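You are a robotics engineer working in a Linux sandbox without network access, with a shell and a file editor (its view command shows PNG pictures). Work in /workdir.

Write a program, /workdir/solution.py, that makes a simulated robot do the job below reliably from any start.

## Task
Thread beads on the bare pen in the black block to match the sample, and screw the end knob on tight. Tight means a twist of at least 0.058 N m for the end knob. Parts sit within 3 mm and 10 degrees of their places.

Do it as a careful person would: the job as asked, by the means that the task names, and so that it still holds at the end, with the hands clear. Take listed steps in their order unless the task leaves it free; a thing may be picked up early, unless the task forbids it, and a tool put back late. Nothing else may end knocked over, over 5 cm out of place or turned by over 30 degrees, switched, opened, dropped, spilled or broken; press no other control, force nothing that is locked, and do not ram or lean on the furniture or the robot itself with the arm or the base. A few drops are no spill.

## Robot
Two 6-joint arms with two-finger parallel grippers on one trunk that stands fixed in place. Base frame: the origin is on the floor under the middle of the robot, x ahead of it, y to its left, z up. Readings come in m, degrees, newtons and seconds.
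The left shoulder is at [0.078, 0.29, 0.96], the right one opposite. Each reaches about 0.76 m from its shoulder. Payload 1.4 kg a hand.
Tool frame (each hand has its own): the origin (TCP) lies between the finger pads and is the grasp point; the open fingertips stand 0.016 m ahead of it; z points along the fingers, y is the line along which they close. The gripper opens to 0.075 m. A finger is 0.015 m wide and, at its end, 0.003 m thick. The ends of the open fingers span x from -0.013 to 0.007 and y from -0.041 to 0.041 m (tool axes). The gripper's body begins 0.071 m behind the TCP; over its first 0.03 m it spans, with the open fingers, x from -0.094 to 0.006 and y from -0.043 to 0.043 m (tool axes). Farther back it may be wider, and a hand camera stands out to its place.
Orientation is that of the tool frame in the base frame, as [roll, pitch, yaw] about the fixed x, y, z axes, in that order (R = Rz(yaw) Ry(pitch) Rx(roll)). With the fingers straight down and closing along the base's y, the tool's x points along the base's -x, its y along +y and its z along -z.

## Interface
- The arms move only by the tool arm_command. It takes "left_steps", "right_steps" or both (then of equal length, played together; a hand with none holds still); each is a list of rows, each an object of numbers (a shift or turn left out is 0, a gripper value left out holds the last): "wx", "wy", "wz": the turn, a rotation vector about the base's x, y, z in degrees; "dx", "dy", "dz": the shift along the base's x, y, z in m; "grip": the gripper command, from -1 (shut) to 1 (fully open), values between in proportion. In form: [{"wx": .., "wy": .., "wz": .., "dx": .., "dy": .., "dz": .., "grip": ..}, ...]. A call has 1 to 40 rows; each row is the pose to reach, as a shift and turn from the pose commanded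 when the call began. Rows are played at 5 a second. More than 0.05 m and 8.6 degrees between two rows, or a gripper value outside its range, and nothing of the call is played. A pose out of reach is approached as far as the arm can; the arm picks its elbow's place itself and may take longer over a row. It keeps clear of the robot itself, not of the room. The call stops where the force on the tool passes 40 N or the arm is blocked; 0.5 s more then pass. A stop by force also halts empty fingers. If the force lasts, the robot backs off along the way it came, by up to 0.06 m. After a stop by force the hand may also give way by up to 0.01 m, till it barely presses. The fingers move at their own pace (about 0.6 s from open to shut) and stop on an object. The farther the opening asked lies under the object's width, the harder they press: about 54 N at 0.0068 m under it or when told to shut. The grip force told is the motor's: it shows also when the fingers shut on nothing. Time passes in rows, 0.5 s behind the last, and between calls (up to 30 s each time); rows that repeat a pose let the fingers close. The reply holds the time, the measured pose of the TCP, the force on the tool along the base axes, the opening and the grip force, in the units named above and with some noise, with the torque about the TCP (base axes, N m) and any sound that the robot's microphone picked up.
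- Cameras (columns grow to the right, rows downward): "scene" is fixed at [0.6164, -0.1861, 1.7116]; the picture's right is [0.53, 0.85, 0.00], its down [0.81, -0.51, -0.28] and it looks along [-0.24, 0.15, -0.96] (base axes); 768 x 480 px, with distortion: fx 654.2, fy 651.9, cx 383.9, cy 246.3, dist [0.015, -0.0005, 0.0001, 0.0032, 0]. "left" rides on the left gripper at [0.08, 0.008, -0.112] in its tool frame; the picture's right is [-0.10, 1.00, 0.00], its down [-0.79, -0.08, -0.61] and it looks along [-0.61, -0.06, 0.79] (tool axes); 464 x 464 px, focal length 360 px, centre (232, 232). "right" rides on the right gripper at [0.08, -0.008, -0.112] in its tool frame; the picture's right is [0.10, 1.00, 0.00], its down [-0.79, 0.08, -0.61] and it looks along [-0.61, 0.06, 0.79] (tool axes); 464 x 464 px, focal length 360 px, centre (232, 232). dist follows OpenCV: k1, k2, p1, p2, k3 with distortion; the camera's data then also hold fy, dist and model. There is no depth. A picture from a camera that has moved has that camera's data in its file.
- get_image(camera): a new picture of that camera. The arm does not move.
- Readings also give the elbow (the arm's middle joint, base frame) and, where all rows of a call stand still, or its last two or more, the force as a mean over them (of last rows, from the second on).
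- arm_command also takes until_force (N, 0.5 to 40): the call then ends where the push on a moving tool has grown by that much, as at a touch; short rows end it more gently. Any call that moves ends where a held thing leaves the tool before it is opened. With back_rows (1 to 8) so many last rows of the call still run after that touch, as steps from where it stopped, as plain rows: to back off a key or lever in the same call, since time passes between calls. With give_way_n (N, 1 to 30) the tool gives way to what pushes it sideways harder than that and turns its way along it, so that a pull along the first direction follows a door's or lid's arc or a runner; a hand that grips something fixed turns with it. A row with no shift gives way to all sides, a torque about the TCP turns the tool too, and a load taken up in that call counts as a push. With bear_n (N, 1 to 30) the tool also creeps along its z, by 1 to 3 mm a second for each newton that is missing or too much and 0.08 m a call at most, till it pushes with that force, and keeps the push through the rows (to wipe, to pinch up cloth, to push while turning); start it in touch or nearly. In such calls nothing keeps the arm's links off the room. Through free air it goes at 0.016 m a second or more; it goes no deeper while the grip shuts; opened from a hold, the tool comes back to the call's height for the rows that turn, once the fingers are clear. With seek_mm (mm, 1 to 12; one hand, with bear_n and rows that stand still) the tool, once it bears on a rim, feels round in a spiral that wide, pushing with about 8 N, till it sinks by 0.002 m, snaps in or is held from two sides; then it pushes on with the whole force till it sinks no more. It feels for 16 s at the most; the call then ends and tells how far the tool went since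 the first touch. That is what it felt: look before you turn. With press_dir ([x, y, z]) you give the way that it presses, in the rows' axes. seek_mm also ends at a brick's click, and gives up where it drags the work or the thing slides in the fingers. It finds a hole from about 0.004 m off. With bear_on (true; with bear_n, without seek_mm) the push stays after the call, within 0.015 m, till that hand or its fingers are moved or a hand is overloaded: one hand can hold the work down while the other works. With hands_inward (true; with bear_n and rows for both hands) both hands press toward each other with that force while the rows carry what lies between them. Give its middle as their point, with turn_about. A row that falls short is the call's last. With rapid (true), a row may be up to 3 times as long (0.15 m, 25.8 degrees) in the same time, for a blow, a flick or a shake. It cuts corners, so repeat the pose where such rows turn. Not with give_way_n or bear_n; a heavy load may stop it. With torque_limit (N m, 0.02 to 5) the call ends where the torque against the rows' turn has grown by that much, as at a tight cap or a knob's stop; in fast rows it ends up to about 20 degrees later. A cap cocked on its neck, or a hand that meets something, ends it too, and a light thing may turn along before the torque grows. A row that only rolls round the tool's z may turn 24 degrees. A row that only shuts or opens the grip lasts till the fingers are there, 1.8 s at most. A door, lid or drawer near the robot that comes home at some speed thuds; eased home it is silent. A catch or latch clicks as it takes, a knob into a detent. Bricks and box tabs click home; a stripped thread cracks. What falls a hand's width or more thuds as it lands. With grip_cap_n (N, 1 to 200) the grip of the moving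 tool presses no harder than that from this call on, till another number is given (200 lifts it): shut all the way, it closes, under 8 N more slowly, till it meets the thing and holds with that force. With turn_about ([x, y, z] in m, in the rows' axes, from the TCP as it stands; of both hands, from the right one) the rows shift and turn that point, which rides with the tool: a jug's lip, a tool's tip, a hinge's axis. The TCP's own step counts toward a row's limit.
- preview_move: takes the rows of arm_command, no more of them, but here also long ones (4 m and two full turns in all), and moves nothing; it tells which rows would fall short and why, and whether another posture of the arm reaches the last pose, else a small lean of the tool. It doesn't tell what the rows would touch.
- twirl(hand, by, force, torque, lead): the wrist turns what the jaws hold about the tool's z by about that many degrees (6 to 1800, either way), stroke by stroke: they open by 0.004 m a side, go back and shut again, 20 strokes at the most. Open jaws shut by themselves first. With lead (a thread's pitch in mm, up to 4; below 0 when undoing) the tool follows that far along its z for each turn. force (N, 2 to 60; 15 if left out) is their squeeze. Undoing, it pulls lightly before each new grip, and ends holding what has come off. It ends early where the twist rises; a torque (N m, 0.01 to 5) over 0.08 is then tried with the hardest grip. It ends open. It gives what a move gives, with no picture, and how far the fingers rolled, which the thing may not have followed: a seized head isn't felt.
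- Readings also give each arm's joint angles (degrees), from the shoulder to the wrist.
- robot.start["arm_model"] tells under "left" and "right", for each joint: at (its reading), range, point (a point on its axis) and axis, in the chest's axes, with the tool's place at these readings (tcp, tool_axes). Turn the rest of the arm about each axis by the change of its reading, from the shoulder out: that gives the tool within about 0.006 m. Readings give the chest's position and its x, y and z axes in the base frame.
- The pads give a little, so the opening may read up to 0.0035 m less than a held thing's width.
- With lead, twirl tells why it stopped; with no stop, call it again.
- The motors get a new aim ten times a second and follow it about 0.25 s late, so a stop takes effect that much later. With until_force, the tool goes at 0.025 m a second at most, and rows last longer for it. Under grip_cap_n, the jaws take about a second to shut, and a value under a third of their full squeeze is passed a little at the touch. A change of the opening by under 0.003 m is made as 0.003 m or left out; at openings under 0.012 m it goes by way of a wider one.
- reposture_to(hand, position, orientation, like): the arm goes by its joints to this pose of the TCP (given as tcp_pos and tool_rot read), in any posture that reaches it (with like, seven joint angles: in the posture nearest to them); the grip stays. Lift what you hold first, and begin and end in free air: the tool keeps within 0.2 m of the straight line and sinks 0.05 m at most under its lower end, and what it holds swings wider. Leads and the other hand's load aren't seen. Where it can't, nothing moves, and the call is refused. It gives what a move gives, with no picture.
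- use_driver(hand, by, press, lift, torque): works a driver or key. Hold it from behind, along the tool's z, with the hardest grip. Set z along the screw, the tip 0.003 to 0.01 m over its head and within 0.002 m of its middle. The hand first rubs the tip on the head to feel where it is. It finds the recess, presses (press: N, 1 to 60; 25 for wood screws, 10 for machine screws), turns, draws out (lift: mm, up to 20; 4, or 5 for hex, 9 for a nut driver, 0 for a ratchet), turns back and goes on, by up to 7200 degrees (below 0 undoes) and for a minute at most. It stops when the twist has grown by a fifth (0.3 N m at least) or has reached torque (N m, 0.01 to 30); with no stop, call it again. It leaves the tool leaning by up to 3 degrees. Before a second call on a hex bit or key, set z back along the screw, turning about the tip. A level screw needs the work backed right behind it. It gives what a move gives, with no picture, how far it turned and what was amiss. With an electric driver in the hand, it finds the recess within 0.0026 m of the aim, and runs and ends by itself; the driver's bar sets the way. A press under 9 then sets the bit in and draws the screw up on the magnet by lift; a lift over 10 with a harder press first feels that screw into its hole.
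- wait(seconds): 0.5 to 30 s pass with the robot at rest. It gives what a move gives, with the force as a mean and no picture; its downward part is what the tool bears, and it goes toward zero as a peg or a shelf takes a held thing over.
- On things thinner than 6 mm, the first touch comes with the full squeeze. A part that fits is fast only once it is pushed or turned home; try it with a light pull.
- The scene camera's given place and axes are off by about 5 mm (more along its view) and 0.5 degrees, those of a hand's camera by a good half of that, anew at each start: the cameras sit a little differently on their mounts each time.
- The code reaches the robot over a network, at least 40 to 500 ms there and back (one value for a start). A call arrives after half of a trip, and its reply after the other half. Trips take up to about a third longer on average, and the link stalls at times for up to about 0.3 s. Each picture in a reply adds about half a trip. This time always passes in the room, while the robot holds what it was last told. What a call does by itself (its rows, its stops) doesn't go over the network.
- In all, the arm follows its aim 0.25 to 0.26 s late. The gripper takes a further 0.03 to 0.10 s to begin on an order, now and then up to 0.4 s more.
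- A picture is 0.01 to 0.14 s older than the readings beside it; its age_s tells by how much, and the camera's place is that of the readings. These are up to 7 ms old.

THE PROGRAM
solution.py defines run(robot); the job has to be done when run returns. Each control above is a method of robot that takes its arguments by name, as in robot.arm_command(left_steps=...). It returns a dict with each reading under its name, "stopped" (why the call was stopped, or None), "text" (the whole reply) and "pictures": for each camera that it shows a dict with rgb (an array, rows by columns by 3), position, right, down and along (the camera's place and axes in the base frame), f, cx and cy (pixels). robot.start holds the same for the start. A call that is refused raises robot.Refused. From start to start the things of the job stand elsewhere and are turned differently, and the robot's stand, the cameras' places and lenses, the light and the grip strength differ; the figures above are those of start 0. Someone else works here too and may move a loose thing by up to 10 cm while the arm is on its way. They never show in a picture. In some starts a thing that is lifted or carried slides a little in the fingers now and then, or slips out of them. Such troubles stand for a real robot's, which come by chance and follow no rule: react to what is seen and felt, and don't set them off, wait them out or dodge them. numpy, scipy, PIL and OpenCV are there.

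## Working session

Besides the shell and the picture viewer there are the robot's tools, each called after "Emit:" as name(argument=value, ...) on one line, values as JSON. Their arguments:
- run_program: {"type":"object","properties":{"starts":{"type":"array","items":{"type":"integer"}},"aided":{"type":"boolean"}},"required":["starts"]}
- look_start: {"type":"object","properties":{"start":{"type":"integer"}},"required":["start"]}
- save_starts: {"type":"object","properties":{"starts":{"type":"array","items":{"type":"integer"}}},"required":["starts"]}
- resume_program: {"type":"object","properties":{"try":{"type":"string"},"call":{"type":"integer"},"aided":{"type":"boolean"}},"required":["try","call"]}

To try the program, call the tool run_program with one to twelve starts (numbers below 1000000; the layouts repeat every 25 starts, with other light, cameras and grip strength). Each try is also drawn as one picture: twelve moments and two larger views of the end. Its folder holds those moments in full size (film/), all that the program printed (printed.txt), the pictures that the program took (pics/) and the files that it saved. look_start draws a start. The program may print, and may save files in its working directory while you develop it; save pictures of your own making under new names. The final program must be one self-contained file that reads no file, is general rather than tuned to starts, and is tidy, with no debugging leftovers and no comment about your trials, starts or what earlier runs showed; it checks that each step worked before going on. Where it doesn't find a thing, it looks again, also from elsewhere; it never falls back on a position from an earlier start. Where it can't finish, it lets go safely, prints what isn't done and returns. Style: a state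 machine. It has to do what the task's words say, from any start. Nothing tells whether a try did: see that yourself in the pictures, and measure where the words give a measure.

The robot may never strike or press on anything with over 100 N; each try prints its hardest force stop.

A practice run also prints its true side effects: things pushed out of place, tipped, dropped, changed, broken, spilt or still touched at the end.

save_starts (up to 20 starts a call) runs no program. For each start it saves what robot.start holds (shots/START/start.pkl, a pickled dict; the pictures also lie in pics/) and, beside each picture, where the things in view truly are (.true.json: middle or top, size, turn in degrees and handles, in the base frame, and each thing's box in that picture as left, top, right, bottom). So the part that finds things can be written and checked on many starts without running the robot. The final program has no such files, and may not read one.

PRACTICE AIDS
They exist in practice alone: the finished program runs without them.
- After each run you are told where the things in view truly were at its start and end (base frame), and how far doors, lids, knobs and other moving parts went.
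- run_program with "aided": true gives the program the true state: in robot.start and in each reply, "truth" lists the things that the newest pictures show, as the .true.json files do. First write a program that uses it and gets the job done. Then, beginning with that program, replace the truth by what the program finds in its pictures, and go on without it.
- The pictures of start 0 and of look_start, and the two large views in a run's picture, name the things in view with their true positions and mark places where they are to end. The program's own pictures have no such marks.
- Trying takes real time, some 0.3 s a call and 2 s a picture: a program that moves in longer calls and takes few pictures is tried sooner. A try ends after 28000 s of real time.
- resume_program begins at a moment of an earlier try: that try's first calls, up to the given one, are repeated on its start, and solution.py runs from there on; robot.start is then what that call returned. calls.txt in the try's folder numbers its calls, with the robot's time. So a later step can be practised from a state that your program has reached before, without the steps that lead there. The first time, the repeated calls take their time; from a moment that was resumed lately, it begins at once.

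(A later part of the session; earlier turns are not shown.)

```bash
cd /workdir; cat src/a_head.py src/b_arm.py src/c_rig.py
```

```text
"""Thread beads on the bare pen to match the sample, and screw the end knob on tight.

Both hand cameras first survey the table, which also calibrates the arms. Each part is then
picked under its hand's camera and lined up over the rod while the other hand watches from the
side. The knob is screwed on by swinging the hand about the rod until the block turns along.

Lengths are in metres and angles in radians. A "read" pose is what the motors report; every
other pose is a true one, in a frame whose table top lies at TABLE.
"""
from collections import Counter, namedtuple
from itertools import product

import cv2
import numpy as np
from scipy.spatial.transform import Rotation

MM, DEG = 1e-3, np.pi / 180
UP = np.array([0.0, 0.0, 1.0])
TABLE = 0.74
CRUISE = TABLE + 0.21                      # fingertip height that clears the pen and the sample
BOARD = 10 * MM                            # a pin board's thickness
BLOCK = np.array([70, 70, 48]) * MM
COLLAR, TIP = TABLE + 80 * MM, TABLE + 158 * MM    # where the pen's rod begins and ends
ROD = 1.5 * MM                             # its radius
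OPEN, AJAR = 75 * MM, 34 * MM              # gripper openings
CORNER = np.array([5, 0, 16]) * MM         # between the fingertips' lowest corners, tool frame


class Trouble(Exception):
    """A step did not work out."""


# ---------------------------------------------------------------- geometry

class Pose(namedtuple("Pose", "p R")):
    """A position and its axes (columns)."""

    def at(self, local):
        return self.p + np.asarray(local) @ self.R.T

    def local(self, point):
        return (np.asarray(point) - self.p) @ self.R

    def moved(self, shift):
        return Pose(self.p + shift, self.R)

    def times(self, other):
        return Pose(self.at(other.p), self.R @ other.R)

    def inverse(self):
        return Pose(-self.p @ self.R, self.R.T)


def norm(v):
    return np.linalg.norm(v, axis=-1)


def unit(v):
    return v / np.linalg.norm(v, axis=-1, keepdims=True)


def flat(v):
    return v * np.array([1.0, 1.0, 0.0])


def wrap(angle, period=2 * np.pi):
    return (angle + period / 2) % period - period / 2


def skew(v):
    return np.array([[0, -v[2], v[1]], [v[2], 0, -v[0]], [-v[1], v[0], 0]])


def turn(vector):
    return cv2.Rodrigues(np.asarray(vector, float))[0]


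def turn_between(start, end):
    return Rotation.from_matrix(end @ start.T).as_rotvec()


def heading(azimuth):
    return np.array([np.cos(azimuth), np.sin(azimuth), 0.0])


def azimuth_of(v):
    return np.arctan2(v[1], v[0])


def hand_pose(point, azimuth, tilt, roll=0.0, offset=CORNER):
    """The pose that puts `offset` (tool frame) at `point`, fingers leaning toward `azimuth`."""
    axes = turn(UP * azimuth) @ turn([0, np.pi - tilt, 0]) @ turn(UP * roll)
    return Pose(point - axes @ offset, axes)


# ---------------------------------------------------------------- arms

# Balls (x, y, z, radius in the tool frame) that cover the hand; a finger's y counts from its pad.
FINGER_BALLS = np.array([[3, 1.5, 14, 2], [-5, 1.5, 14, 2], [1, 3, 4, 3.5], [-9, 3, 4, 3.5],
                         [0, 5, -8, 5], [-15, 5, -8, 5], [-2, 8, -24, 8], [-23, 8, -24, 8],
                         [-7, 14, -50, 14], [-38, 14, -50, 14]]) * MM
BODY_BALLS = np.array([[-18, 28, -85, 28], [-18, -28, -85, 28], [-72, 28, -85, 28],
                       [-72, -28, -85, 28], [-44, 0, -130, 35], [-44, 0, -175, 35],
                       [20, 0, -135, 10], [50, 0, -127, 10], [84, 0, -117, 17]]) * MM
FINGERS = 2 * len(FINGER_BALLS)
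HAND = FINGERS + len(BODY_BALLS)
GAZE = np.array([-0.375, 0, 0.927])        # the middle of a hand camera's free view, tool frame


class Arm:
    """One arm: its kinematics, its calibration and its latest readings."""

    JOINTS = [0, 1, 3, 4, 5, 6]
    SQUARE = np.array([0, 0, 90, 90, 90, 0]) * DEG       # upper arm up, forearm level, hand down
    DRAG = np.array([0.3, 0.63, 0.6, 0.42, 0.35, 0.42]) * DEG       # a joint trails its aim by this
    PLAY = -np.array([0.17, 0.03, 0.01, 0.02, 0.07, 0.04]) * DEG    # and a link its motor by this
    # Calibration: joint offsets, sag per N m, base shift, base tilt, camera turn.
    EXPECTED = np.r_[np.zeros(6), np.array([0, 0.06, 0, 0.4, 1, 1]) * DEG, np.zeros(8)]
    SPREAD = np.r_[np.array([1, 1, 1, 3, 3, 3, 0.001, 0.06, 0.04, 0.15, 0.4, 0.5]) * DEG,
                   np.array([15, 8, 8]) * MM, np.array([0.5, 1, 0.3, 0.3, 0.3]) * DEG]

    def __init__(self, name, start):
        model, chest = start["arm_model"][name], np.array(start["chest position"])
        self.name = name
        self.inward = -1 if name == "left" else 1
        self.rest = np.radians(model["at"])[self.JOINTS]
        self.limits = np.radians(model["range"])[self.JOINTS]
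        self.pivots = np.array(model["point"])[self.JOINTS] + chest
        self.axes = unit(np.array(model["axis"])[self.JOINTS])
        self.tool = Pose(model["tcp"] + chest, turn(turn_between(np.eye(3), np.transpose(model["tool_axes"]))))
        pivots, _, tool = self.chain(self.SQUARE)
        wrist = np.r_[pivots[5, :2], pivots[4, 2]]
        self.base = pivots[0]
        self.links = np.diff(np.vstack([pivots[:4], wrist])[:, [2, 0]], axis=0) @ [1, 1j]
        self.wrist = tool.local(wrist)
        self.errors = self.EXPECTED.copy()
        self.q, self.sense = self.rest, np.zeros(6)
        self.update(start)
        self.aim, self.landed = self.q, False
        self.table_colour = None
        self.fit_camera(start["pictures"][name])

    def fit_camera(self, picture):
        self.given_mount = self.read.inverse().times(given_camera(picture))
        self.tips = self.given_mount.local(CORNER)         # the fingertips, in the camera's frame

    def update(self, reply, aims=()):
        """Take new readings; the aims on the way there tell on which side each joint's play lies."""
        axes = Rotation.from_euler("xyz", reply[self.name + "_tool_rot"], degrees=True).as_matrix()
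        self.read = Pose(np.array(reply[self.name + "_tcp_pos"]), axes)
        self.width = reply[self.name + "_gripper_width"]
        q = self.joints(self.read)
        if q is None or q[2] < 20 * DEG:
            q = np.radians(reply[self.name + "_joint angles"])[self.JOINTS]
        for aim, slack in [(aim, 2 * self.DRAG) for aim in aims] + [(q, 0)]:
            dragged = np.clip(self.q, aim - slack, aim + slack)
            self.q, self.sense = dragged, np.clip(self.sense + (dragged - self.q) / (0.17 * DEG), -1, 1)

    def chain(self, q):
        """The joints' pivots and axes and the tool's pose at joint angles q."""
        frame, pivots, axes = Pose(np.zeros(3), np.eye(3)), [], []
        for pivot, axis, angle in zip(self.pivots, self.axes, q - self.rest):
            pivots.append(frame.at(pivot))
            axes.append(frame.R @ axis)
            step = turn(axis * angle)
            frame = frame.times(Pose(pivot - step @ pivot, step))
        return np.array(pivots), np.array(axes), frame.times(self.tool)

    def joints(self, pose):
        """The joint angles of a read pose, or None if the arm cannot stretch to it."""
        wrist = pose.at(self.wrist) - self.base
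        yaw = azimuth_of(wrist)
        axes = turn(-UP * yaw) @ pose.R * [-1, 1, -1]
        pitch, swing, roll = Rotation.from_matrix(axes).as_euler("YXZ")
        shoulder, upper, fore, drop = self.links        # in the arm's plane: up + i * outward
        reach = wrist[2] + 1j * norm(wrist[:2]) - shoulder - drop * np.exp(1j * pitch)
        bend = (abs(reach) ** 2 - abs(upper) ** 2 - abs(fore) ** 2) / (2 * abs(upper) * abs(fore))
        if abs(bend) > 1:
            return None
        elbow = np.arccos(bend) - np.angle(fore / upper)
        lift = np.angle(reach / (upper + fore * np.exp(1j * elbow)))
        side = self.inward
        return self.SQUARE + wrap(np.array([side * yaw, lift, elbow, pitch - lift - elbow, -side * swing, -side * roll]))

    def gravity(self, q):
        """The weight's torque on each joint."""
        pivots, axes, tool = self.chain(q)
        centres = np.array([(pivots[1] + pivots[2]) / 2, (pivots[2] + pivots[3]) / 2,
                            pivots[4], pivots[5], tool.at([-0.04, 0, -0.1])])
        weights = np.triu(np.tile([13.7, 9.8, 4.4, 3.9, 6.9], (6, 1)), -1)
        return np.einsum("jk,jki,ji->j", weights, np.cross(UP, centres - pivots[:, None]), axes)

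    def deflection(self, load):
        return self.errors[:6] + self.errors[6:12] * load

    def footing(self):
        tilt = turn(np.r_[self.errors[15:17], 0])
        return Pose(self.base - tilt @ self.base + self.errors[12:15], tilt)

    def mount(self):
        """The camera's true pose in the tool frame."""
        axes = turn(self.errors[17:20]) @ self.given_mount.R
        return Pose(CORNER - axes @ self.tips, axes)

    def true_pose(self, q, sense=0, read=None):
        """Where the tool truly is at joint readings q; a read pose adds its finer digits."""
        pose = self.footing().times(self.chain(q + self.deflection(self.gravity(q)) + self.PLAY * sense)[2])
        return pose if read is None else pose.times(self.chain(q)[2].inverse().times(read))

    @property
    def pose(self):
        return self.true_pose(self.q, self.sense, self.read)

    def twists(self, view):
        """How each calibration error shifts (rows 0-2) and turns (rows 3-5) a view's camera."""
        pivots, axes, _ = self.chain(view.q)
        eye = view.camera.p
        joints = np.c_[np.cross(axes, eye - pivots), axes].T
        tilt = np.r_[-skew(eye - self.base), np.eye(3)][:, :2]
        mount = np.r_[-skew(eye - view.tool.at(CORNER)), np.eye(3)] @ view.tool.R
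        return np.c_[joints, joints * self.gravity(view.q), np.eye(6, 3), tilt, mount]

    def solve(self, pose, spare=4 * DEG):
        """The joint readings that give a true pose, or None if it is not well within reach."""
        q = self.joints(self.footing().inverse().times(pose))
        if q is None:
            return None
        q = q - self.deflection(self.gravity(q))
        inside = np.all((q > self.limits[:, 0] + spare) & (q < self.limits[:, 1] - spare))
        return q if inside and q[2] > 20 * DEG + spare else None

    def change(self, shift):
        """The change of the joints that shifts the tool a little."""
        pivots, axes, tool = self.chain(self.q)
        jacobian = np.c_[np.cross(axes, tool.p - pivots), axes].T
        return np.linalg.solve(jacobian.T @ jacobian + 1e-4 * np.eye(6), jacobian.T @ np.r_[shift, 0, 0, 0])

    def fall(self, offset):
        """How a point of the tool moves per radian of the shoulder."""
        return (self.true_pose(self.q + 0.01 * np.eye(6)[1]).at(offset) - self.true_pose(self.q).at(offset)) / 0.01

    def crossing(self, offset, height):
        """Where a point of the tool passes a height if only the shoulder turns."""
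        point, fall = self.pose.at(offset), self.fall(offset)
        return point + fall * (height - point[2]) / fall[2]

    def balls(self, q, width):
        """Balls (x, y, z, radius) that cover the arm, the fingers first."""
        pivots, axes, tool = self.chain(q + self.deflection(self.gravity(q)))
        finger = FINGER_BALLS + [0, width / 2, 0, 0]
        hand = np.vstack([finger, finger * [1, -1, 1, 1], BODY_BALLS])
        centres = np.vstack([tool.at(hand[:, :3]), tool.at(self.wrist) - 0.07 * axes[4],
                             np.linspace(pivots[3], pivots[2], 7), np.linspace(pivots[2], pivots[1], 6)[1:]])
        return np.c_[self.footing().at(centres), np.r_[hand[:, 3], np.full(len(centres) - len(hand), 0.04)]]

    def bearing(self, point):
        return azimuth_of(point - self.base)

    def distance(self, point):
        return norm(flat(point - self.base))

    def home(self, bearing=-5 * DEG):
        """A high pose near the shoulder; bearings count toward the other arm."""
        azimuth = bearing * self.inward
        return hand_pose(flat(self.base) + 0.22 * heading(azimuth) + (CRUISE + 0.06) * UP, azimuth, 15 * DEG)

    def perch(self, bearing):
        """A pose so high that the other arm can work under it."""
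        azimuth = bearing * self.inward
        return hand_pose(flat(self.base) + 0.38 * heading(azimuth) + (TABLE + 0.56) * UP, azimuth, 70 * DEG)

    def facing(self, target, azimuth, tilt, distance):
        """A pose whose camera sees a target from a distance, just past the fingertips."""
        return hand_pose(target, azimuth, tilt, offset=self.given_mount.p + distance * GAZE)


def given_camera(picture):
    return Pose(np.array(picture["position"]), np.c_[picture["right"], picture["down"], picture["along"]])


class Rig:
    """Moves the two arms and takes their pictures."""

    LEVERS = np.array([0.76, 0.76, 0.55, 0.3, 0.2, 0.02])    # bounds on the TCP's way per radian
    RUN_UP = np.array([1.7, -5, 4, -3, 3.7, 0]) * DEG         # lifts the hand and moves every joint

    def __init__(self, robot):
        self.robot = robot
        self.arms = [Arm(name, robot.start) for name in ("left", "right")]
        self.ground = Ground()
        self.towers = []                # balls that cover the pen and the sample

    def anchor(self, arm):
        """Command the arm to where it stands, so that its aim is known exactly."""
        orientation = Rotation.from_matrix(arm.read.R).as_euler("xyz", degrees=True)
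        reply = self.robot.reposture_to(hand=arm.name, position=arm.read.p.tolist(), orientation=orientation.tolist(),
                                        like=np.insert(arm.q / DEG, 2, 0).tolist())
        arm.aim = arm.q
        arm.update(reply)

    def other(self, arm):
        return self.arms[arm is self.arms[0]]

    def picture(self, arm):
        return self.robot.get_image(camera=arm.name)["pictures"][arm.name]

    def look(self, arm):
        return View(arm, self.picture(arm))

    def steps(self, start, path):
        """A joint path, divided so finely that each step makes one row."""
        steps = []
        for end in path:
            way = abs(end - start)
            count = int(max(way @ self.LEVERS / 0.048, way.sum() / (8.4 * DEG))) + 1
            steps += list(np.linspace(start, end, count + 1)[1:])
            start = end
        return steps

    def move(self, arm, path, opening=None, **options):
        """Lead the arm's aim along a joint path and let it come to rest."""
        steps, arm.landed = self.steps(arm.aim, [*path, path[-1]]), False
        while steps:
            batch, steps = steps[:40], steps[40:]
            start, rows = arm.chain(arm.aim)[2], []
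            for q in batch:
                tool = arm.chain(q)[2]
                values = np.r_[tool.p - start.p, turn_between(start.R, tool.R) / DEG]
                rows.append(dict(zip(("dx", "dy", "dz", "wx", "wy", "wz"), values.tolist())))
                if opening is not None:
                    rows[-1]["grip"] = float(np.clip(2 * opening / OPEN - 1, -1, 1))
            reply = self.robot.arm_command(**{arm.name + "_steps": rows}, **options)
            arm.update(reply, batch)
            self.other(arm).update(reply)
            arm.aim = arm.q if reply["stopped"] else batch[-1]
            if reply["stopped"] or abs(arm.q - arm.aim).max() > 5 * DEG:
                raise Trouble(f"the {arm.name} arm stopped: {reply['stopped'] or 'it fell short'}")

    def grip(self, arm, opening, force=200):
        self.move(arm, [arm.aim] * 2, opening, grip_cap_n=force)

    def follow(self, arm, path, opening=None):
        """Take the joints themselves along a path, aiming ahead of it by their drag."""
        steps = np.array([arm.q] + self.steps(arm.q, path))
        lead, aims = np.clip(arm.aim - arm.q, -arm.DRAG, arm.DRAG), []
        for step, change in zip(steps[1:], np.diff(steps, axis=0)):
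            lead = np.clip(lead + 4 * change, -arm.DRAG, arm.DRAG)
            aims.append(step + lead)
        self.move(arm, aims, opening)

    def joints(self, arm, pose):
        q = arm.solve(pose, 0)
        if q is None:
            raise Trouble(f"a move is out of the {arm.name} arm's reach")
        return q

    def line(self, arm, start, end):
        """Joint angles along the straight way between two true poses."""
        swing = turn_between(start.R, end.R)
        count = int(max(norm(end.p - start.p) / 0.02, norm(swing) / (6 * DEG))) + 1
        return [self.joints(arm, Pose(start.p + part * (end.p - start.p), turn(part * swing) @ start.R))
                for part in np.arange(1, count + 1) / count]

    def climb(self, arm, pose):
        """Joint angles from a true pose up to cruising height; a stretched arm draws back as it must."""
        height, back, path = max(0, CRUISE - pose.at(CORNER)[2]), -heading(arm.bearing(pose.p)), []
        for lift in np.linspace(0, height, int(height / 0.02) + 2):
            ways = (arm.solve(pose.moved(lift * UP + retreat * back)) for retreat in np.arange(0, 0.12, 0.003))
            q = next((q for q in ways if q is not None), None)
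            path.append(self.joints(arm, pose.moved(lift * UP)) if q is None else q)
        return path

    def rise(self, arm):
        if arm.pose.at(CORNER)[2] < CRUISE - 5 * MM:
            self.follow(arm, self.climb(arm, arm.pose)[1:])

    def gap(self, arm, q, width, other_q=None):
        """The room between this arm at q and the other one."""
        other = self.other(arm)
        return gap_between(arm.balls(q, width), other.balls(other.q if other_q is None else other_q, other.width))

    def travel(self, arm, goal, opening=None):
        """Go up, across and down to a true pose, clear of the other arm."""
        rise, fall = self.climb(arm, arm.pose)[1:], self.climb(arm, goal)[::-1]
        for via in ([], [arm.solve(arm.home())]):
            across = self.steps(rise[-1], via + fall[:1])
            if all(self.gap(arm, q, arm.width) > 0.012 and self.ground.room(arm.balls(q, arm.width), self.towers) > 0
                   for q in across[::2]):
                return self.follow(arm, rise + across + fall[1:], opening)
        raise Trouble(f"the {arm.name} arm has no free way")

    def land(self, arm, offset, point, level, height):
        """Stop a point of the tool at a place, within a level and a height tolerance if it can.

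        Friction makes small steps uneven, so each try comes in briskly from above.
        """
        lead = arm.aim - arm.q if arm.landed else -np.sign(self.RUN_UP) * arm.DRAG
        aim = arm.q + arm.change(point - arm.pose.at(offset)) + lead
        for attempt in range(7):
            self.move(arm, [aim + part * self.RUN_UP for part in (1, 1, 2 / 3, 1 / 3, 0)])
            arm.landed = True
            miss = point - arm.pose.at(offset)
            note("    land", miss * 1e3, (point - arm.crossing(offset, point[2])) * 1e3)
            if norm(point - arm.crossing(offset, point[2])) < level and abs(miss[2]) < height:
                break
            aim = aim + arm.change(miss) * (0.5 if attempt else 0.8)

    def hover(self, arm, offset, point, height, tolerance):
        """Stop at a height over a place, so that sinking leads to it."""
        fall = arm.fall(offset)
        self.land(arm, offset, point + height * fall / fall[2], tolerance, 2.5 * MM)

    def dip(self, arm, angle):
        """Turn the shoulder alone downward; its drag grows with the arm's reach."""
        drag = (0.3 + 1.15 * arm.distance(arm.pose.p)) * DEG
        self.move(arm, [arm.q + np.eye(6)[1] * part * (drag + angle) for part in (0.3, 0.5, 0.7, 0.85, 1)])

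    def sink(self, arm, offset, height):
        """Lower a point of the tool to a height, on the line that the shoulder gives it."""
        self.dip(arm, (height - arm.pose.at(offset)[2]) / arm.fall(offset)[2])

    def touch_down(self, arm):
        """Sink until the fingertips rest lightly on what is under them, and return its height."""
        for _ in range(7):
            before = arm.q[1]
            self.dip(arm, 0.8 * DEG)
            note("    touch %.2f %.1f" % ((arm.q[1] - before) / DEG, arm.pose.at(CORNER)[2] * 1e3), DEV['calls'][-1][2][arm.name + '_contact_force'])
            if arm.q[1] - before < 0.25 * DEG:
                return arm.pose.at(CORNER)[2]
        raise Trouble("the fingertips do not meet the table")

    def parking(self, arm):
        """The pose in which an arm waits, clear of the walls."""
        perches = (arm.perch(bearing) for bearing in np.radians([-10, 0, 10, 20]))
        return next((pose for pose in perches if self.ground.room(arm.balls(arm.solve(pose), OPEN)) > 0.04), arm.home())

    def park(self, arm):
        pose = self.parking(arm)
        if norm(arm.pose.p - pose.p) > 0.03:
            self.travel(arm, pose)


def gap_between(first, second):
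    return np.min(norm(first[:, None, :3] - second[:, :3]) - first[:, None, 3] - second[:, 3])
```

```bash
cd /workdir; cat src/d_view.py src/e_calibrate.py src/f_ground.py
```

```text
# ---------------------------------------------------------------- pictures

class View:
    """A hand camera's picture, in colours relative to the table's green."""

    def __init__(self, arm, picture):
        self.arm, self.q, self.sense = arm, arm.q, arm.sense
        self.read = given_camera(picture).times(arm.given_mount.inverse())
        self.rgb, self.focus = picture["rgb"], picture["f"]
        self.centre = np.array([picture["cx"], picture["cy"]]) - 0.5
        self.smooth = smooth = cv2.GaussianBlur(self.rgb.astype(np.float32), (0, 0), 0.6) + 1
        hsv = cv2.cvtColor(self.rgb, cv2.COLOR_RGB2HSV)
        green = cv2.inRange(hsv, (36, 30, 60), (80, 150, 255)) > 0
        if green.sum() > 4000 or arm.table_colour is None:
            arm.table_colour = np.median(smooth[green] if green.any() else smooth[0], axis=0)
        self.smooth_table = arm.table_colour
        logs = np.log(smooth / arm.table_colour)
        self.colour = np.dstack([logs[..., 0] - logs[..., 1], logs[..., 2] - logs[..., 1], logs.mean(axis=2)])
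        self.table = np.float32((norm(self.colour[..., :2]) < 0.11) & (self.colour[..., 2] > -1.2))
        self.spotted = {}
        self.place()

    def place(self):
        self.tool = self.arm.true_pose(self.q, self.sense, self.read)
        self.camera = self.tool.times(self.arm.mount())

    def sightings(self, kind):
        if kind not in self.spotted:
            self.spotted[kind] = spot(self, kind)
        return self.spotted[kind]

    def changed(self, earlier, point):
        """How surely each pixel differs from an earlier picture, matched to this one round a point."""
        pixels = np.dstack(np.indices(self.table.shape)[::-1]) - self.project(point)
        ratio = np.log(self.smooth / np.maximum(sample(earlier.smooth, pixels + earlier.project(point)), 1))
        return np.clip(norm(ratio - np.median(ratio[norm(pixels) < 25], axis=0)) / 0.06 - 1, 0, 1)

    def mask(self, kind):
        return np.float32(kind.likeness(self.colour))

    def standing(self):
        """How surely each pixel shows something else than the table or a board, lit or in shadow."""
        return np.float32(np.clip(norm(self.colour[..., :2]) / 0.08 - 1, 0, 1) * (1 - WOOD.likeness(self.colour)))

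    def project(self, points):
        seen = self.camera.local(points)
        return self.focus * seen[..., :2] / np.maximum(seen[..., 2:], 1e-3) + self.centre

    def pixels(self, length, point):
        """How large a length shows at a point."""
        return length * self.focus / norm(point - self.camera.p)

    def ray(self, pixel):
        slope = (np.asarray(pixel) - self.centre) / self.focus
        return unit(np.concatenate([slope, np.ones_like(slope[..., :1])], axis=-1)) @ self.camera.R.T

    def on_plane(self, pixel, point):
        """Where a pixel's ray meets the upright plane through a point that faces the camera."""
        ray, facing = self.ray(pixel), flat(point - self.camera.p)
        return self.camera.p + ray * (facing @ facing) / (ray @ facing)

    def across(self, point):
        """The level direction that runs across the line of sight to a point."""
        return unit(np.cross(UP, point - self.camera.p))

    def at_height(self, pixel, height):
        ray = self.ray(pixel)
        return self.camera.p + ray * (height - self.camera.p[2]) / np.minimum(ray[..., 2:], -1e-3)


def sample(image, pixels):
    """The image's values at (rows of) pixels; zero outside it."""
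    return cv2.remap(image, pixels.astype(np.float32), None, cv2.INTER_LINEAR)


class Kind:
    """A kind of part: its profile (radius, height about its middle, in mm) and its colour."""

    def __init__(self, name, profile, colour, spread, darkest=-1.6, floors=(0, BOARD)):
        self.name, self.colour, self.spread, self.darkest = name, np.array(colour), np.array(spread), darkest
        self.radius, self.half = np.max(profile, axis=0) * MM
        self.profile = np.array(profile) * MM
        self.levels = TABLE + np.array(floors) + self.half      # where its middle can be at rest
        self.points = np.vstack([radius * heading(a) + height * UP for radius, height in profile
                                 for a in np.arange(24) * np.pi / 12]) * MM

    def oddness(self, colour):
        """How many spreads a hue lies off the kind's own."""
        return norm((colour[..., :2] - self.colour[:2]) / self.spread)

    def likeness(self, colour):
        near = np.clip(2.5 - 2 * self.oddness(colour), 0, 1)
        return near * np.clip(0.5 + 3 * (colour[..., 2] - self.darkest), 0, 1)


def ball(radius, half):
    return [(np.sqrt(radius ** 2 - z ** 2), z) for z in np.linspace(-half, half, 9)]


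ROUND, FACETED = ball(8.4, 7), [(5.7, -5), (8.5, -1.3), (8.5, 1.3), (5.7, 5)]
BEADS = [Kind("gold", [(5, -4), (6.9, -2.5), (6.9, 2.5), (5, 4)], (0.36, -0.75, -0.3), (0.24, 0.33)),
         Kind("purple", ROUND, (0.53, 0.85, -0.4), (0.3, 0.42)),
         Kind("white", FACETED, (0.19, 0.10, 0.35), (0.10, 0.11), -0.45),
         Kind("pink", ball(10.8, 8.5), (0.80, 0.45, 0), (0.3, 0.2)),
         Kind("teal", ROUND, (-0.85, 0.13, -0.45), (0.5, 0.22)),
         Kind("blue", FACETED, (-0.22, 0.76, -0.45), (0.3, 0.38)),
         Kind("yellow", ROUND, (0.38, -1.35, -0.25), (0.25, 0.7))]
KNOB = Kind("knob", [(7, -7.5), (7, 1), (6.4, 1.1), (5.9, 3.5), (4.5, 5.6), (2.4, 7), (0, 7.5)],
            (0.13, 0.10, 0), (0.17, 0.07), -0.9)
BARREL = Kind("barrel", [(6.5, -14), (6.5, 14)], (1.2, 0.72, -0.3), (0.48, 0.4), -2.2, [BLOCK[2]])
WOOD = Kind("wood", [(0, 0)], (0.44, -0.3, 0), (0.14, 0.12))
PEN_BLOCK = Kind("block", [(0, 0)], (0.2, 0.12, -1.2), (0.2, 0.2), -4)
PEN_BLOCK.points = np.array(list(product((-0.5, 0.5), repeat=3))) * BLOCK
PARTS = BEADS + [KNOB]


def silhouette(view, points, count=64):
    """Evenly spaced pixels on the outline of a convex thing, and their outward normals."""
    hull = cv2.convexHull(view.project(points).astype(np.float32))[:, 0]
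    hull = np.vstack([hull, hull[0]])
    along = np.r_[0, np.cumsum(norm(np.diff(hull, axis=0)))]
    marks = np.linspace(0, along[-1], count, endpoint=False)
    rim = np.c_[np.interp(marks, along, hull[:, 0]), np.interp(marks, along, hull[:, 1])]
    tangents = unit(np.roll(rim, -1, axis=0) - np.roll(rim, 1, axis=0))
    return rim, tangents[:, ::-1] * [1, -1]


Fit = namedtuple("Fit", "pixel share score")


def trace(view, kind, centre, reach, mask=None, points=None):
    """Fit a part's outline within `reach` pixels of where `centre` shows.

    The mask tells how much each pixel may belong to the part; by default its colour does.
    Returns the pixel of its middle, the share of the outline that was seen and the fit's score.
    """
    rim, normals = silhouette(view, centre + (kind.points if points is None else points))
    if kind is BARREL:                  # beads may hide its top
        shows = normals @ unit(view.project(centre + MM * UP) - view.project(centre)) < 0.5
        rim, normals = rim[shows], normals[shows]
    step = 0.2
    offsets = np.arange(-1.5 * reach - 4, 1.5 * reach + 4, step)
    strips = rim[:, None] + normals[:, None] * offsets[:, None]

    def beside(image, pixels):
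        return sample(image, strips + normals[:, None] * pixels)

    def best_shift(score, around, span):
        shifts = around + span * np.dstack(np.meshgrid(*[np.linspace(-1, 1, 21)] * 2)).reshape(-1, 2)
        places = np.dstack(np.broadcast_arrays((shifts @ normals.T - offsets[0]) / step, np.arange(len(rim))))
        values = sample(score, places)
        best = values.sum(axis=1).argmax()
        return shifts[best], values[best]

    outer, inner = beside(view.smooth, 0.7), beside(view.smooth, -0.7)
    edge = norm(outer - inner) / (0.05 * norm(outer + inner + view.smooth_table))
    mask = view.mask(kind) if mask is None else mask
    depths = np.array([0.7, 1.5, 2.5]) * np.clip(np.ptp(rim[:, 0]) / 28, 1, 2)
    inside, outside = [np.mean([beside(mask, side * depth) for depth in depths], axis=0) for side in (-1, 1)]
    outside = np.maximum(outside, 0)
    score = 0.6 * np.maximum(inside, 0) * edge / (1 + edge) + 0.4 * (inside - outside)
    shift, values = best_shift(score, np.zeros(2), reach)
    window = np.ones((1, round(3 / step)))
    crest = (edge / (0.3 + cv2.dilate(edge, window))) ** 2
    shift, _ = best_shift(crest * cv2.dilate(np.maximum(inside - outside, 0), window), shift, 2.5)
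    return Fit(view.project(centre) + shift, np.mean(values > 0.15), values.mean())


Sighting = namedtuple("Sighting", "view kind pixel share colour wood")


def examine(view, kind, centre, reach, mask):
    """Fit a standing part's outline, and take the colours inside and around it."""
    pixel, share, _ = trace(view, kind, centre, reach, mask)
    rim = silhouette(view, centre + kind.points)[0] - view.project(centre)
    rings = sample(view.colour, pixel + np.multiply.outer([0.3, 0.45, 0.6, 1.6], rim))
    colour = np.median(rings[:3], axis=(0, 1)) - [0, 0, np.percentile(rings[3, :, 2], 65)]
    return Sighting(view, kind, pixel, share, colour, WOOD.likeness(rings[3]).mean())


def spot(view, kind):
    """Whatever in a view looks like a standing part of one kind."""
    mask = view.mask(kind)
    _, labels, stats, middles = cv2.connectedComponentsWithStats(np.uint8(cv2.GaussianBlur(mask, (0, 0), 1.2) > 0.35))
    found = []
    for label in np.flatnonzero(stats[1:, 4] >= 12) + 1:
        centre = view.at_height(middles[label], kind.levels[0])
        if not 0.06 < norm(centre - view.camera.p) < 0.9:
            continue
        rim = silhouette(view, centre + kind.points)[0]
        area, size = cv2.contourArea(rim.astype(np.float32)), np.ptp(rim, axis=0)
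        if not 0.2 < stats[label, 4] / area < 1.8 or np.any(stats[label, 2:4] > 1.35 * size + 3):
            continue
        found.append(examine(view, kind, centre, 2 + 0.2 * size.max(), mask))
    return [each for each in found if each.share > 0.35]


def looks_like(kind, colour, share):
    nearest = min(PARTS, key=lambda each: norm((colour - each.colour) * [1, 1, 0.5]))
    return kind is BARREL or (nearest is kind and kind.oddness(colour) < 0.85 and (share > 0.7 or kind is KNOB))


class Thing:
    """A part that was found: its kind and the place of its middle."""

    def __init__(self, kind, place, sightings=()):
        self.kind, self.place, self.sightings = kind, place, sightings
        self.raised = place[2] > kind.levels[0] + BOARD / 2


def gather(views, kind, gate, least=3):
    """The things on which at least so many sightings of one kind agree within `gate` pixels."""
    sightings, things = [s for view in views for s in view.sightings(kind)], []
    if len(sightings) < least:
        return things
    places = np.array([s.view.at_height(s.pixel, level) for level in kind.levels for s in sightings])
    votes = np.maximum(1 - np.transpose([norm(s.view.project(places) - s.pixel) / gate for s in sightings]) ** 2, 0)
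    while True:
        best = votes.sum(axis=1).argmax()
        members = np.flatnonzero(votes[best])
        if len(members) < least:
            return things
        votes[:, members] = 0
        agreed = [sightings[i] for i in members]
        if looks_like(kind, np.median([s.colour for s in agreed], axis=0), np.median([s.share for s in agreed])):
            on_table = np.median([s.wood for s in agreed]) < 0.2
            things.append(Thing(kind, meet(agreed, kind.levels[0] if on_table else places[best, 2]), agreed))


def meet(sightings, height, slack=0.01 * MM):
    """The point within about `slack` of a height that lies nearest to the sightings' rays."""
    weight = (0.1 * DEG / slack) ** 2
    normal, pull = np.diag([0, 0, weight]), weight * height * UP
    for s in sightings:
        ray, eye = s.view.ray(s.pixel), s.view.camera.p
        across = (np.eye(3) - np.outer(ray, ray)) / norm(s.view.at_height(s.pixel, height) - eye) ** 2
        normal, pull = normal + across, pull + across @ eye
    return np.linalg.solve(normal, pull)


def seen_empty(views, place):
    """In how many views there is only table at a place."""
    return sum(sample(view.table, view.project(place)[None, None]).item() > 0.9 for view in views)


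def take_stock(views):
    """All the things that the views agree on, the best seen first, one to a place."""
    found = [thing for kind in PARTS + [BARREL] for thing in gather(views, kind, 3.5 if kind in BEADS else 6)]
    things = []
    for thing in sorted(found, key=lambda each: -sum(s.share for s in each.sightings)):
        own = sum(all(norm(s.view.project(other.place) - s.pixel) > s.view.pixels(other.kind.radius, other.place)
                      for other in things) for s in thing.sightings)
        if (own > max(2, 2 * seen_empty(views, thing.place))
                and all(norm(flat(thing.place - other.place)) > (0.05 if other.kind is BARREL else 0.014)
                        for other in things)):
            things.append(thing)
    return things


def find_rod(view, foot, tip, lowest, reach):
    """How far across the view the rod's tip lies from `tip`, and how clearly the rod shows."""
    step, side = 0.1 * MM, view.across(tip)
    heights = np.arange(max(lowest, tip[2] - 30 * MM), tip[2] - 1.5 * MM, 0.5 * MM)
    part = ((heights - foot[2]) / (tip[2] - foot[2]))[:, None, None]
    offsets = np.arange(-reach, reach, step)
    grid = foot + part * (tip - foot + offsets[:, None] * side)

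    def beside(way):
        return sample(view.smooth, view.project(grid + way * side)) / norm(view.smooth_table)

    blur = norm(tip - view.camera.p) / view.focus
    left, right = beside(-ROD - 2.2 * blur), beside(ROD + 2.2 * blur)
    inner = [beside(way) for way in np.linspace(-ROD, ROD, 7)]
    ridge = np.mean([np.minimum(np.minimum(norm(each - left), norm(each - right)), 0.15) for each in inner], axis=0)
    score = np.mean(ridge - 0.3 * np.minimum(norm(left - right), 0.2), axis=0)
    return offsets[score.argmax()], score.max()


def match(views, kind, centre):
    """How much the side of a threaded part that faces each view has the kind's colour."""
    heights = np.linspace(-0.7, 0.7, 6) * kind.half
    radii = np.interp(heights, kind.profile[:, 1], kind.profile[:, 0])
    scores = []
    for view in views:
        facing = np.array([heading(azimuth_of(view.camera.p - centre) + a) for a in np.linspace(-0.5, 0.5, 5)])
        points = centre + radii[:, None, None] * facing + heights[:, None, None] * UP
        scores.append(kind.likeness(sample(view.colour, view.project(points))).mean())
    return np.mean(scores)


def read_stack(views, barrel):
    """The beads on a finished pen from the collar up, each with how well it matches."""
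    length = round((TIP - COLLAR) / MM)
    scores = {(kind, foot): match(views, kind, flat(barrel) + (COLLAR + foot * MM + kind.half) * UP)
              for kind in BEADS for foot in range(-3, length)}
    stacks = []
    for start in range(-3, 4):
        best = {start: (0.0, [])}
        for foot in range(start, length):
            for kind in BEADS if foot in best else []:
                height, (total, stack) = round(2 * kind.half / MM), best[foot]
                if total + scores[kind, foot] * height > best.get(foot + height, (-1,))[0]:
                    best[foot + height] = (total + scores[kind, foot] * height, stack + [(kind, scores[kind, foot])])
        stacks += [(total / (top - start), stack) for top, (total, stack) in best.items()
                   if length - 11 <= top - start <= length - 3]
    return max(stacks, key=lambda each: each[0])[1]


def block_turn(view, place, angles):
    """Which of some turns about the vertical fits the pen block's outline best."""
    centre = flat(place) + (TABLE + BLOCK[2] / 2) * UP
    mask = view.mask(PEN_BLOCK)
    scores = [trace(view, PEN_BLOCK, centre, 6, mask, PEN_BLOCK.points @ turn(angle * UP).T).score for angle in angles]
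    return angles[np.argmax(scores)]


# ---------------------------------------------------------------- calibration

def find_fingertips(arm, views):
    """Place the open fingertips, which stay dark in all of an arm's views, in its camera's frame."""
    zoom, reach = 4, 30
    brightest = np.max([view.colour[..., 2] for view in views], axis=0)
    span = np.array([0, OPEN / 2 + 1.6 * MM, 0])
    rays = []
    for tip in (CORNER - span, CORNER + span):
        seen = arm.given_mount.local(tip)
        grid = np.dstack(np.meshgrid(*[np.arange(-reach, reach, 1 / zoom)] * 2))
        grid += views[0].focus * seen[:2] / seen[2] + views[0].centre
        patch = np.exp(sample(brightest, grid))
        dark = patch < np.mean(np.percentile(patch, [4, 70]))
        labels = cv2.connectedComponents(dark.astype(np.uint8))[1]
        finger = grid[labels == 1 + np.bincount(labels[-1], minlength=2)[1:].argmax()]
        if len(finger) < 100:
            raise Trouble(f"the {arm.name} camera does not show its fingertips")
        top = finger[:, 1].min()
        pixel = [finger[finger[:, 1] < top + 3, 0].mean(), top]
        rays.append(np.r_[(pixel - views[0].centre) / views[0].focus, 1])
    depths = np.linalg.lstsq(np.c_[-rays[0], rays[1]], 2 * span @ arm.given_mount.R, rcond=None)[0]
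    arm.tips = depths @ rays / 2


def adjust(arms, points, slack, sightings, noise):
    """Fit the arms' errors and the points to sightings (view, point's number, pixel).

    The points stay within about `slack` (x, y, z each) of where they are given.
    """
    views = {view for view, _, _ in sightings}
    count = len(Arm.SPREAD)
    expected = np.r_[np.tile(Arm.EXPECTED, len(arms)), points.ravel()]
    weights = np.r_[np.tile(Arm.SPREAD, len(arms)), slack.ravel()] ** -2.0
    state = np.r_[np.concatenate([arm.errors for arm in arms]), points.ravel()]
    first = count * len(arms)
    for _ in range(6):
        normal, pull = np.diag(weights), weights * (expected - state)
        twists = {view: view.arm.twists(view) for view in views}
        for view, number, pixel in sightings:
            own, place = count * arms.index(view.arm) + np.arange(count), first + 3 * number + np.arange(3)
            point = state[place]
            seen = view.camera.local(point)
            slope = view.focus / seen[2] * np.c_[np.eye(2), -seen[:2] / seen[2]] @ view.camera.R.T
            rows = np.c_[slope @ np.c_[-np.eye(3), skew(point - view.camera.p)] @ twists[view], slope]
            miss = pixel - view.project(point)
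            weight = 1 / (noise ** 2 + miss @ miss / 4)
            columns = np.r_[own, place]
            normal[np.ix_(columns, columns)] += weight * rows.T @ rows
            pull[columns] += weight * rows.T @ miss
        state = state + np.linalg.solve(normal, pull)
        for arm, errors in zip(arms, state[:first].reshape(-1, count)):
            arm.errors = errors.copy()
        for view in views:
            view.place()
    return state[first:].reshape(-1, 3)


def calibrate(arms, views):
    """Fit the arms to the sightings of beads, matching them ever more strictly."""
    for gate, noise in ((45, 8), (15, 2), (7, 0.8), (4, 0.5)):
        things = [thing for kind in BEADS if gate < 10 or kind.name not in ("gold", "white")
                  for thing in gather(views, kind, gate)[:2 if kind.name == "gold" else 1]]
        if len(things) < 3:
            raise Trouble("too few beads in view to calibrate the arms")
        wood = np.array([np.median([s.wood for s in thing.sightings]) for thing in things])
        places = [meet(thing.sightings, thing.kind.levels[int(share > 0.4)]) for thing, share in zip(things, wood)]
        slack = np.c_[np.full((len(things), 2), 0.1), np.where(abs(wood - 0.4) < 0.25, 6, 0.4) * MM]
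        seen = [(s.view, number, s.pixel) for number, thing in enumerate(things) for s in thing.sightings]
        adjust(arms, np.array(places), slack, seen, noise)
        for view in views:
            view.place()


# ---------------------------------------------------------------- obstacles

class Ground:
    """What stands on the table: the columns that no view saw through to its green."""

    CELL, ORIGIN, SIZE = 4 * MM, np.array([-0.2, -0.9]), (300, 450)
    TRUNK = np.array([[0.165, 0.45, 0.865], [0.06, 0.15, 2]])    # corners of the robot's beam and mast
    LEVELS = np.array([2, 18, 36, 56, 90, 130, 175]) * MM    # heights that are tested
    TOPS = np.r_[15 * MM, LEVELS[2:], 0.3, np.inf]            # of what is left there; then the walls

    def __init__(self):
        self.cells = np.dstack(np.indices(self.SIZE)) * self.CELL + self.ORIGIN
        self.distances = None

    def carve(self, views, arms):
        free = np.zeros((len(self.LEVELS), *self.SIZE), bool)
        for view in views:
            for level, height in zip(free, self.LEVELS):
                points = np.dstack([self.cells, np.full(self.SIZE, TABLE + height)])
                level |= sample(view.table, view.project(points)) > 0.9
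        top = cv2.morphologyEx(free[0].astype(np.uint8), cv2.MORPH_OPEN, np.ones((7, 7)))
        _, labels, stats, _ = cv2.connectedComponentsWithStats(top)
        corners = np.argwhere(labels == 1 + stats[1:, 4].argmax())
        stand = np.vstack([(arm.base[:2] + 0.13 * heading(a)[:2] - self.ORIGIN) / self.CELL
                           for arm in arms for a in np.arange(8) * np.pi / 4])
        self.top, self.room_mask = self.hull(corners), self.hull(np.vstack([corners, stand]))
        self.solid = ~np.logical_or.accumulate(free) & cv2.erode(self.top, np.ones((7, 7))).astype(bool)

    def clip(self, place, radius, level):
        """Forget what stands round a place from a level up; balls stand for it instead."""
        self.solid[level:, norm(self.cells - place[:2]) < radius] = False

    def hull(self, cells):
        outline = cv2.convexHull(np.int32(cells[:, ::-1]))
        return cv2.fillConvexPoly(np.zeros(self.SIZE, np.uint8), outline, 1)

    def measure(self):
        layers = [*(~self.solid).astype(np.uint8), self.room_mask]
        self.distances = np.array([cv2.distanceTransform(layer, cv2.DIST_L2, 5) for layer in layers]) * self.CELL

    def clearances(self, balls):
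        """The room between each ball (columns) and what stands up to each level (rows)."""
        i, j = np.clip(np.rint((balls[:, :2] - self.ORIGIN) / self.CELL), 0, np.subtract(self.SIZE, 1)).astype(int).T
        above = np.maximum(balls[:, 2] - TABLE - self.TOPS[:, None], 0)
        return np.hypot(self.distances[:, i, j], above) - balls[:, 3]

    def room(self, balls, others=(), lowest=0):
        """The least room between an arm's balls and the obstacles, `others` among them.

        The fingers may reach below level `lowest`.
        """
        hand, body = balls[:HAND], balls[FINGERS:]
        outside = np.maximum(np.c_[hand[:, 0], abs(hand[:, 1]), hand[:, 2]] - self.TRUNK[:, None], 0)
        least = min(np.min(norm(outside) - hand[:, 3]), np.min(body[:, 2] - body[:, 3]) - TABLE)
        if self.distances is None:
            return least
        room = self.clearances(balls)
        room[-1, HAND + 4:] = np.inf
        room[:lowest, :FINGERS] = np.inf
        return min(least, room.min(), gap_between(balls, np.array(others)) if len(others) else np.inf)

    def shows(self, eye, point, others):
        """Whether nothing higher than a board stands between a camera and a point."""
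        line = np.c_[np.linspace(point, eye, 12)[2:], np.full(10, 5 * MM)]
        return self.clearances(line)[1:].min() > 0 and gap_between(line, np.array(others)) > 0
```

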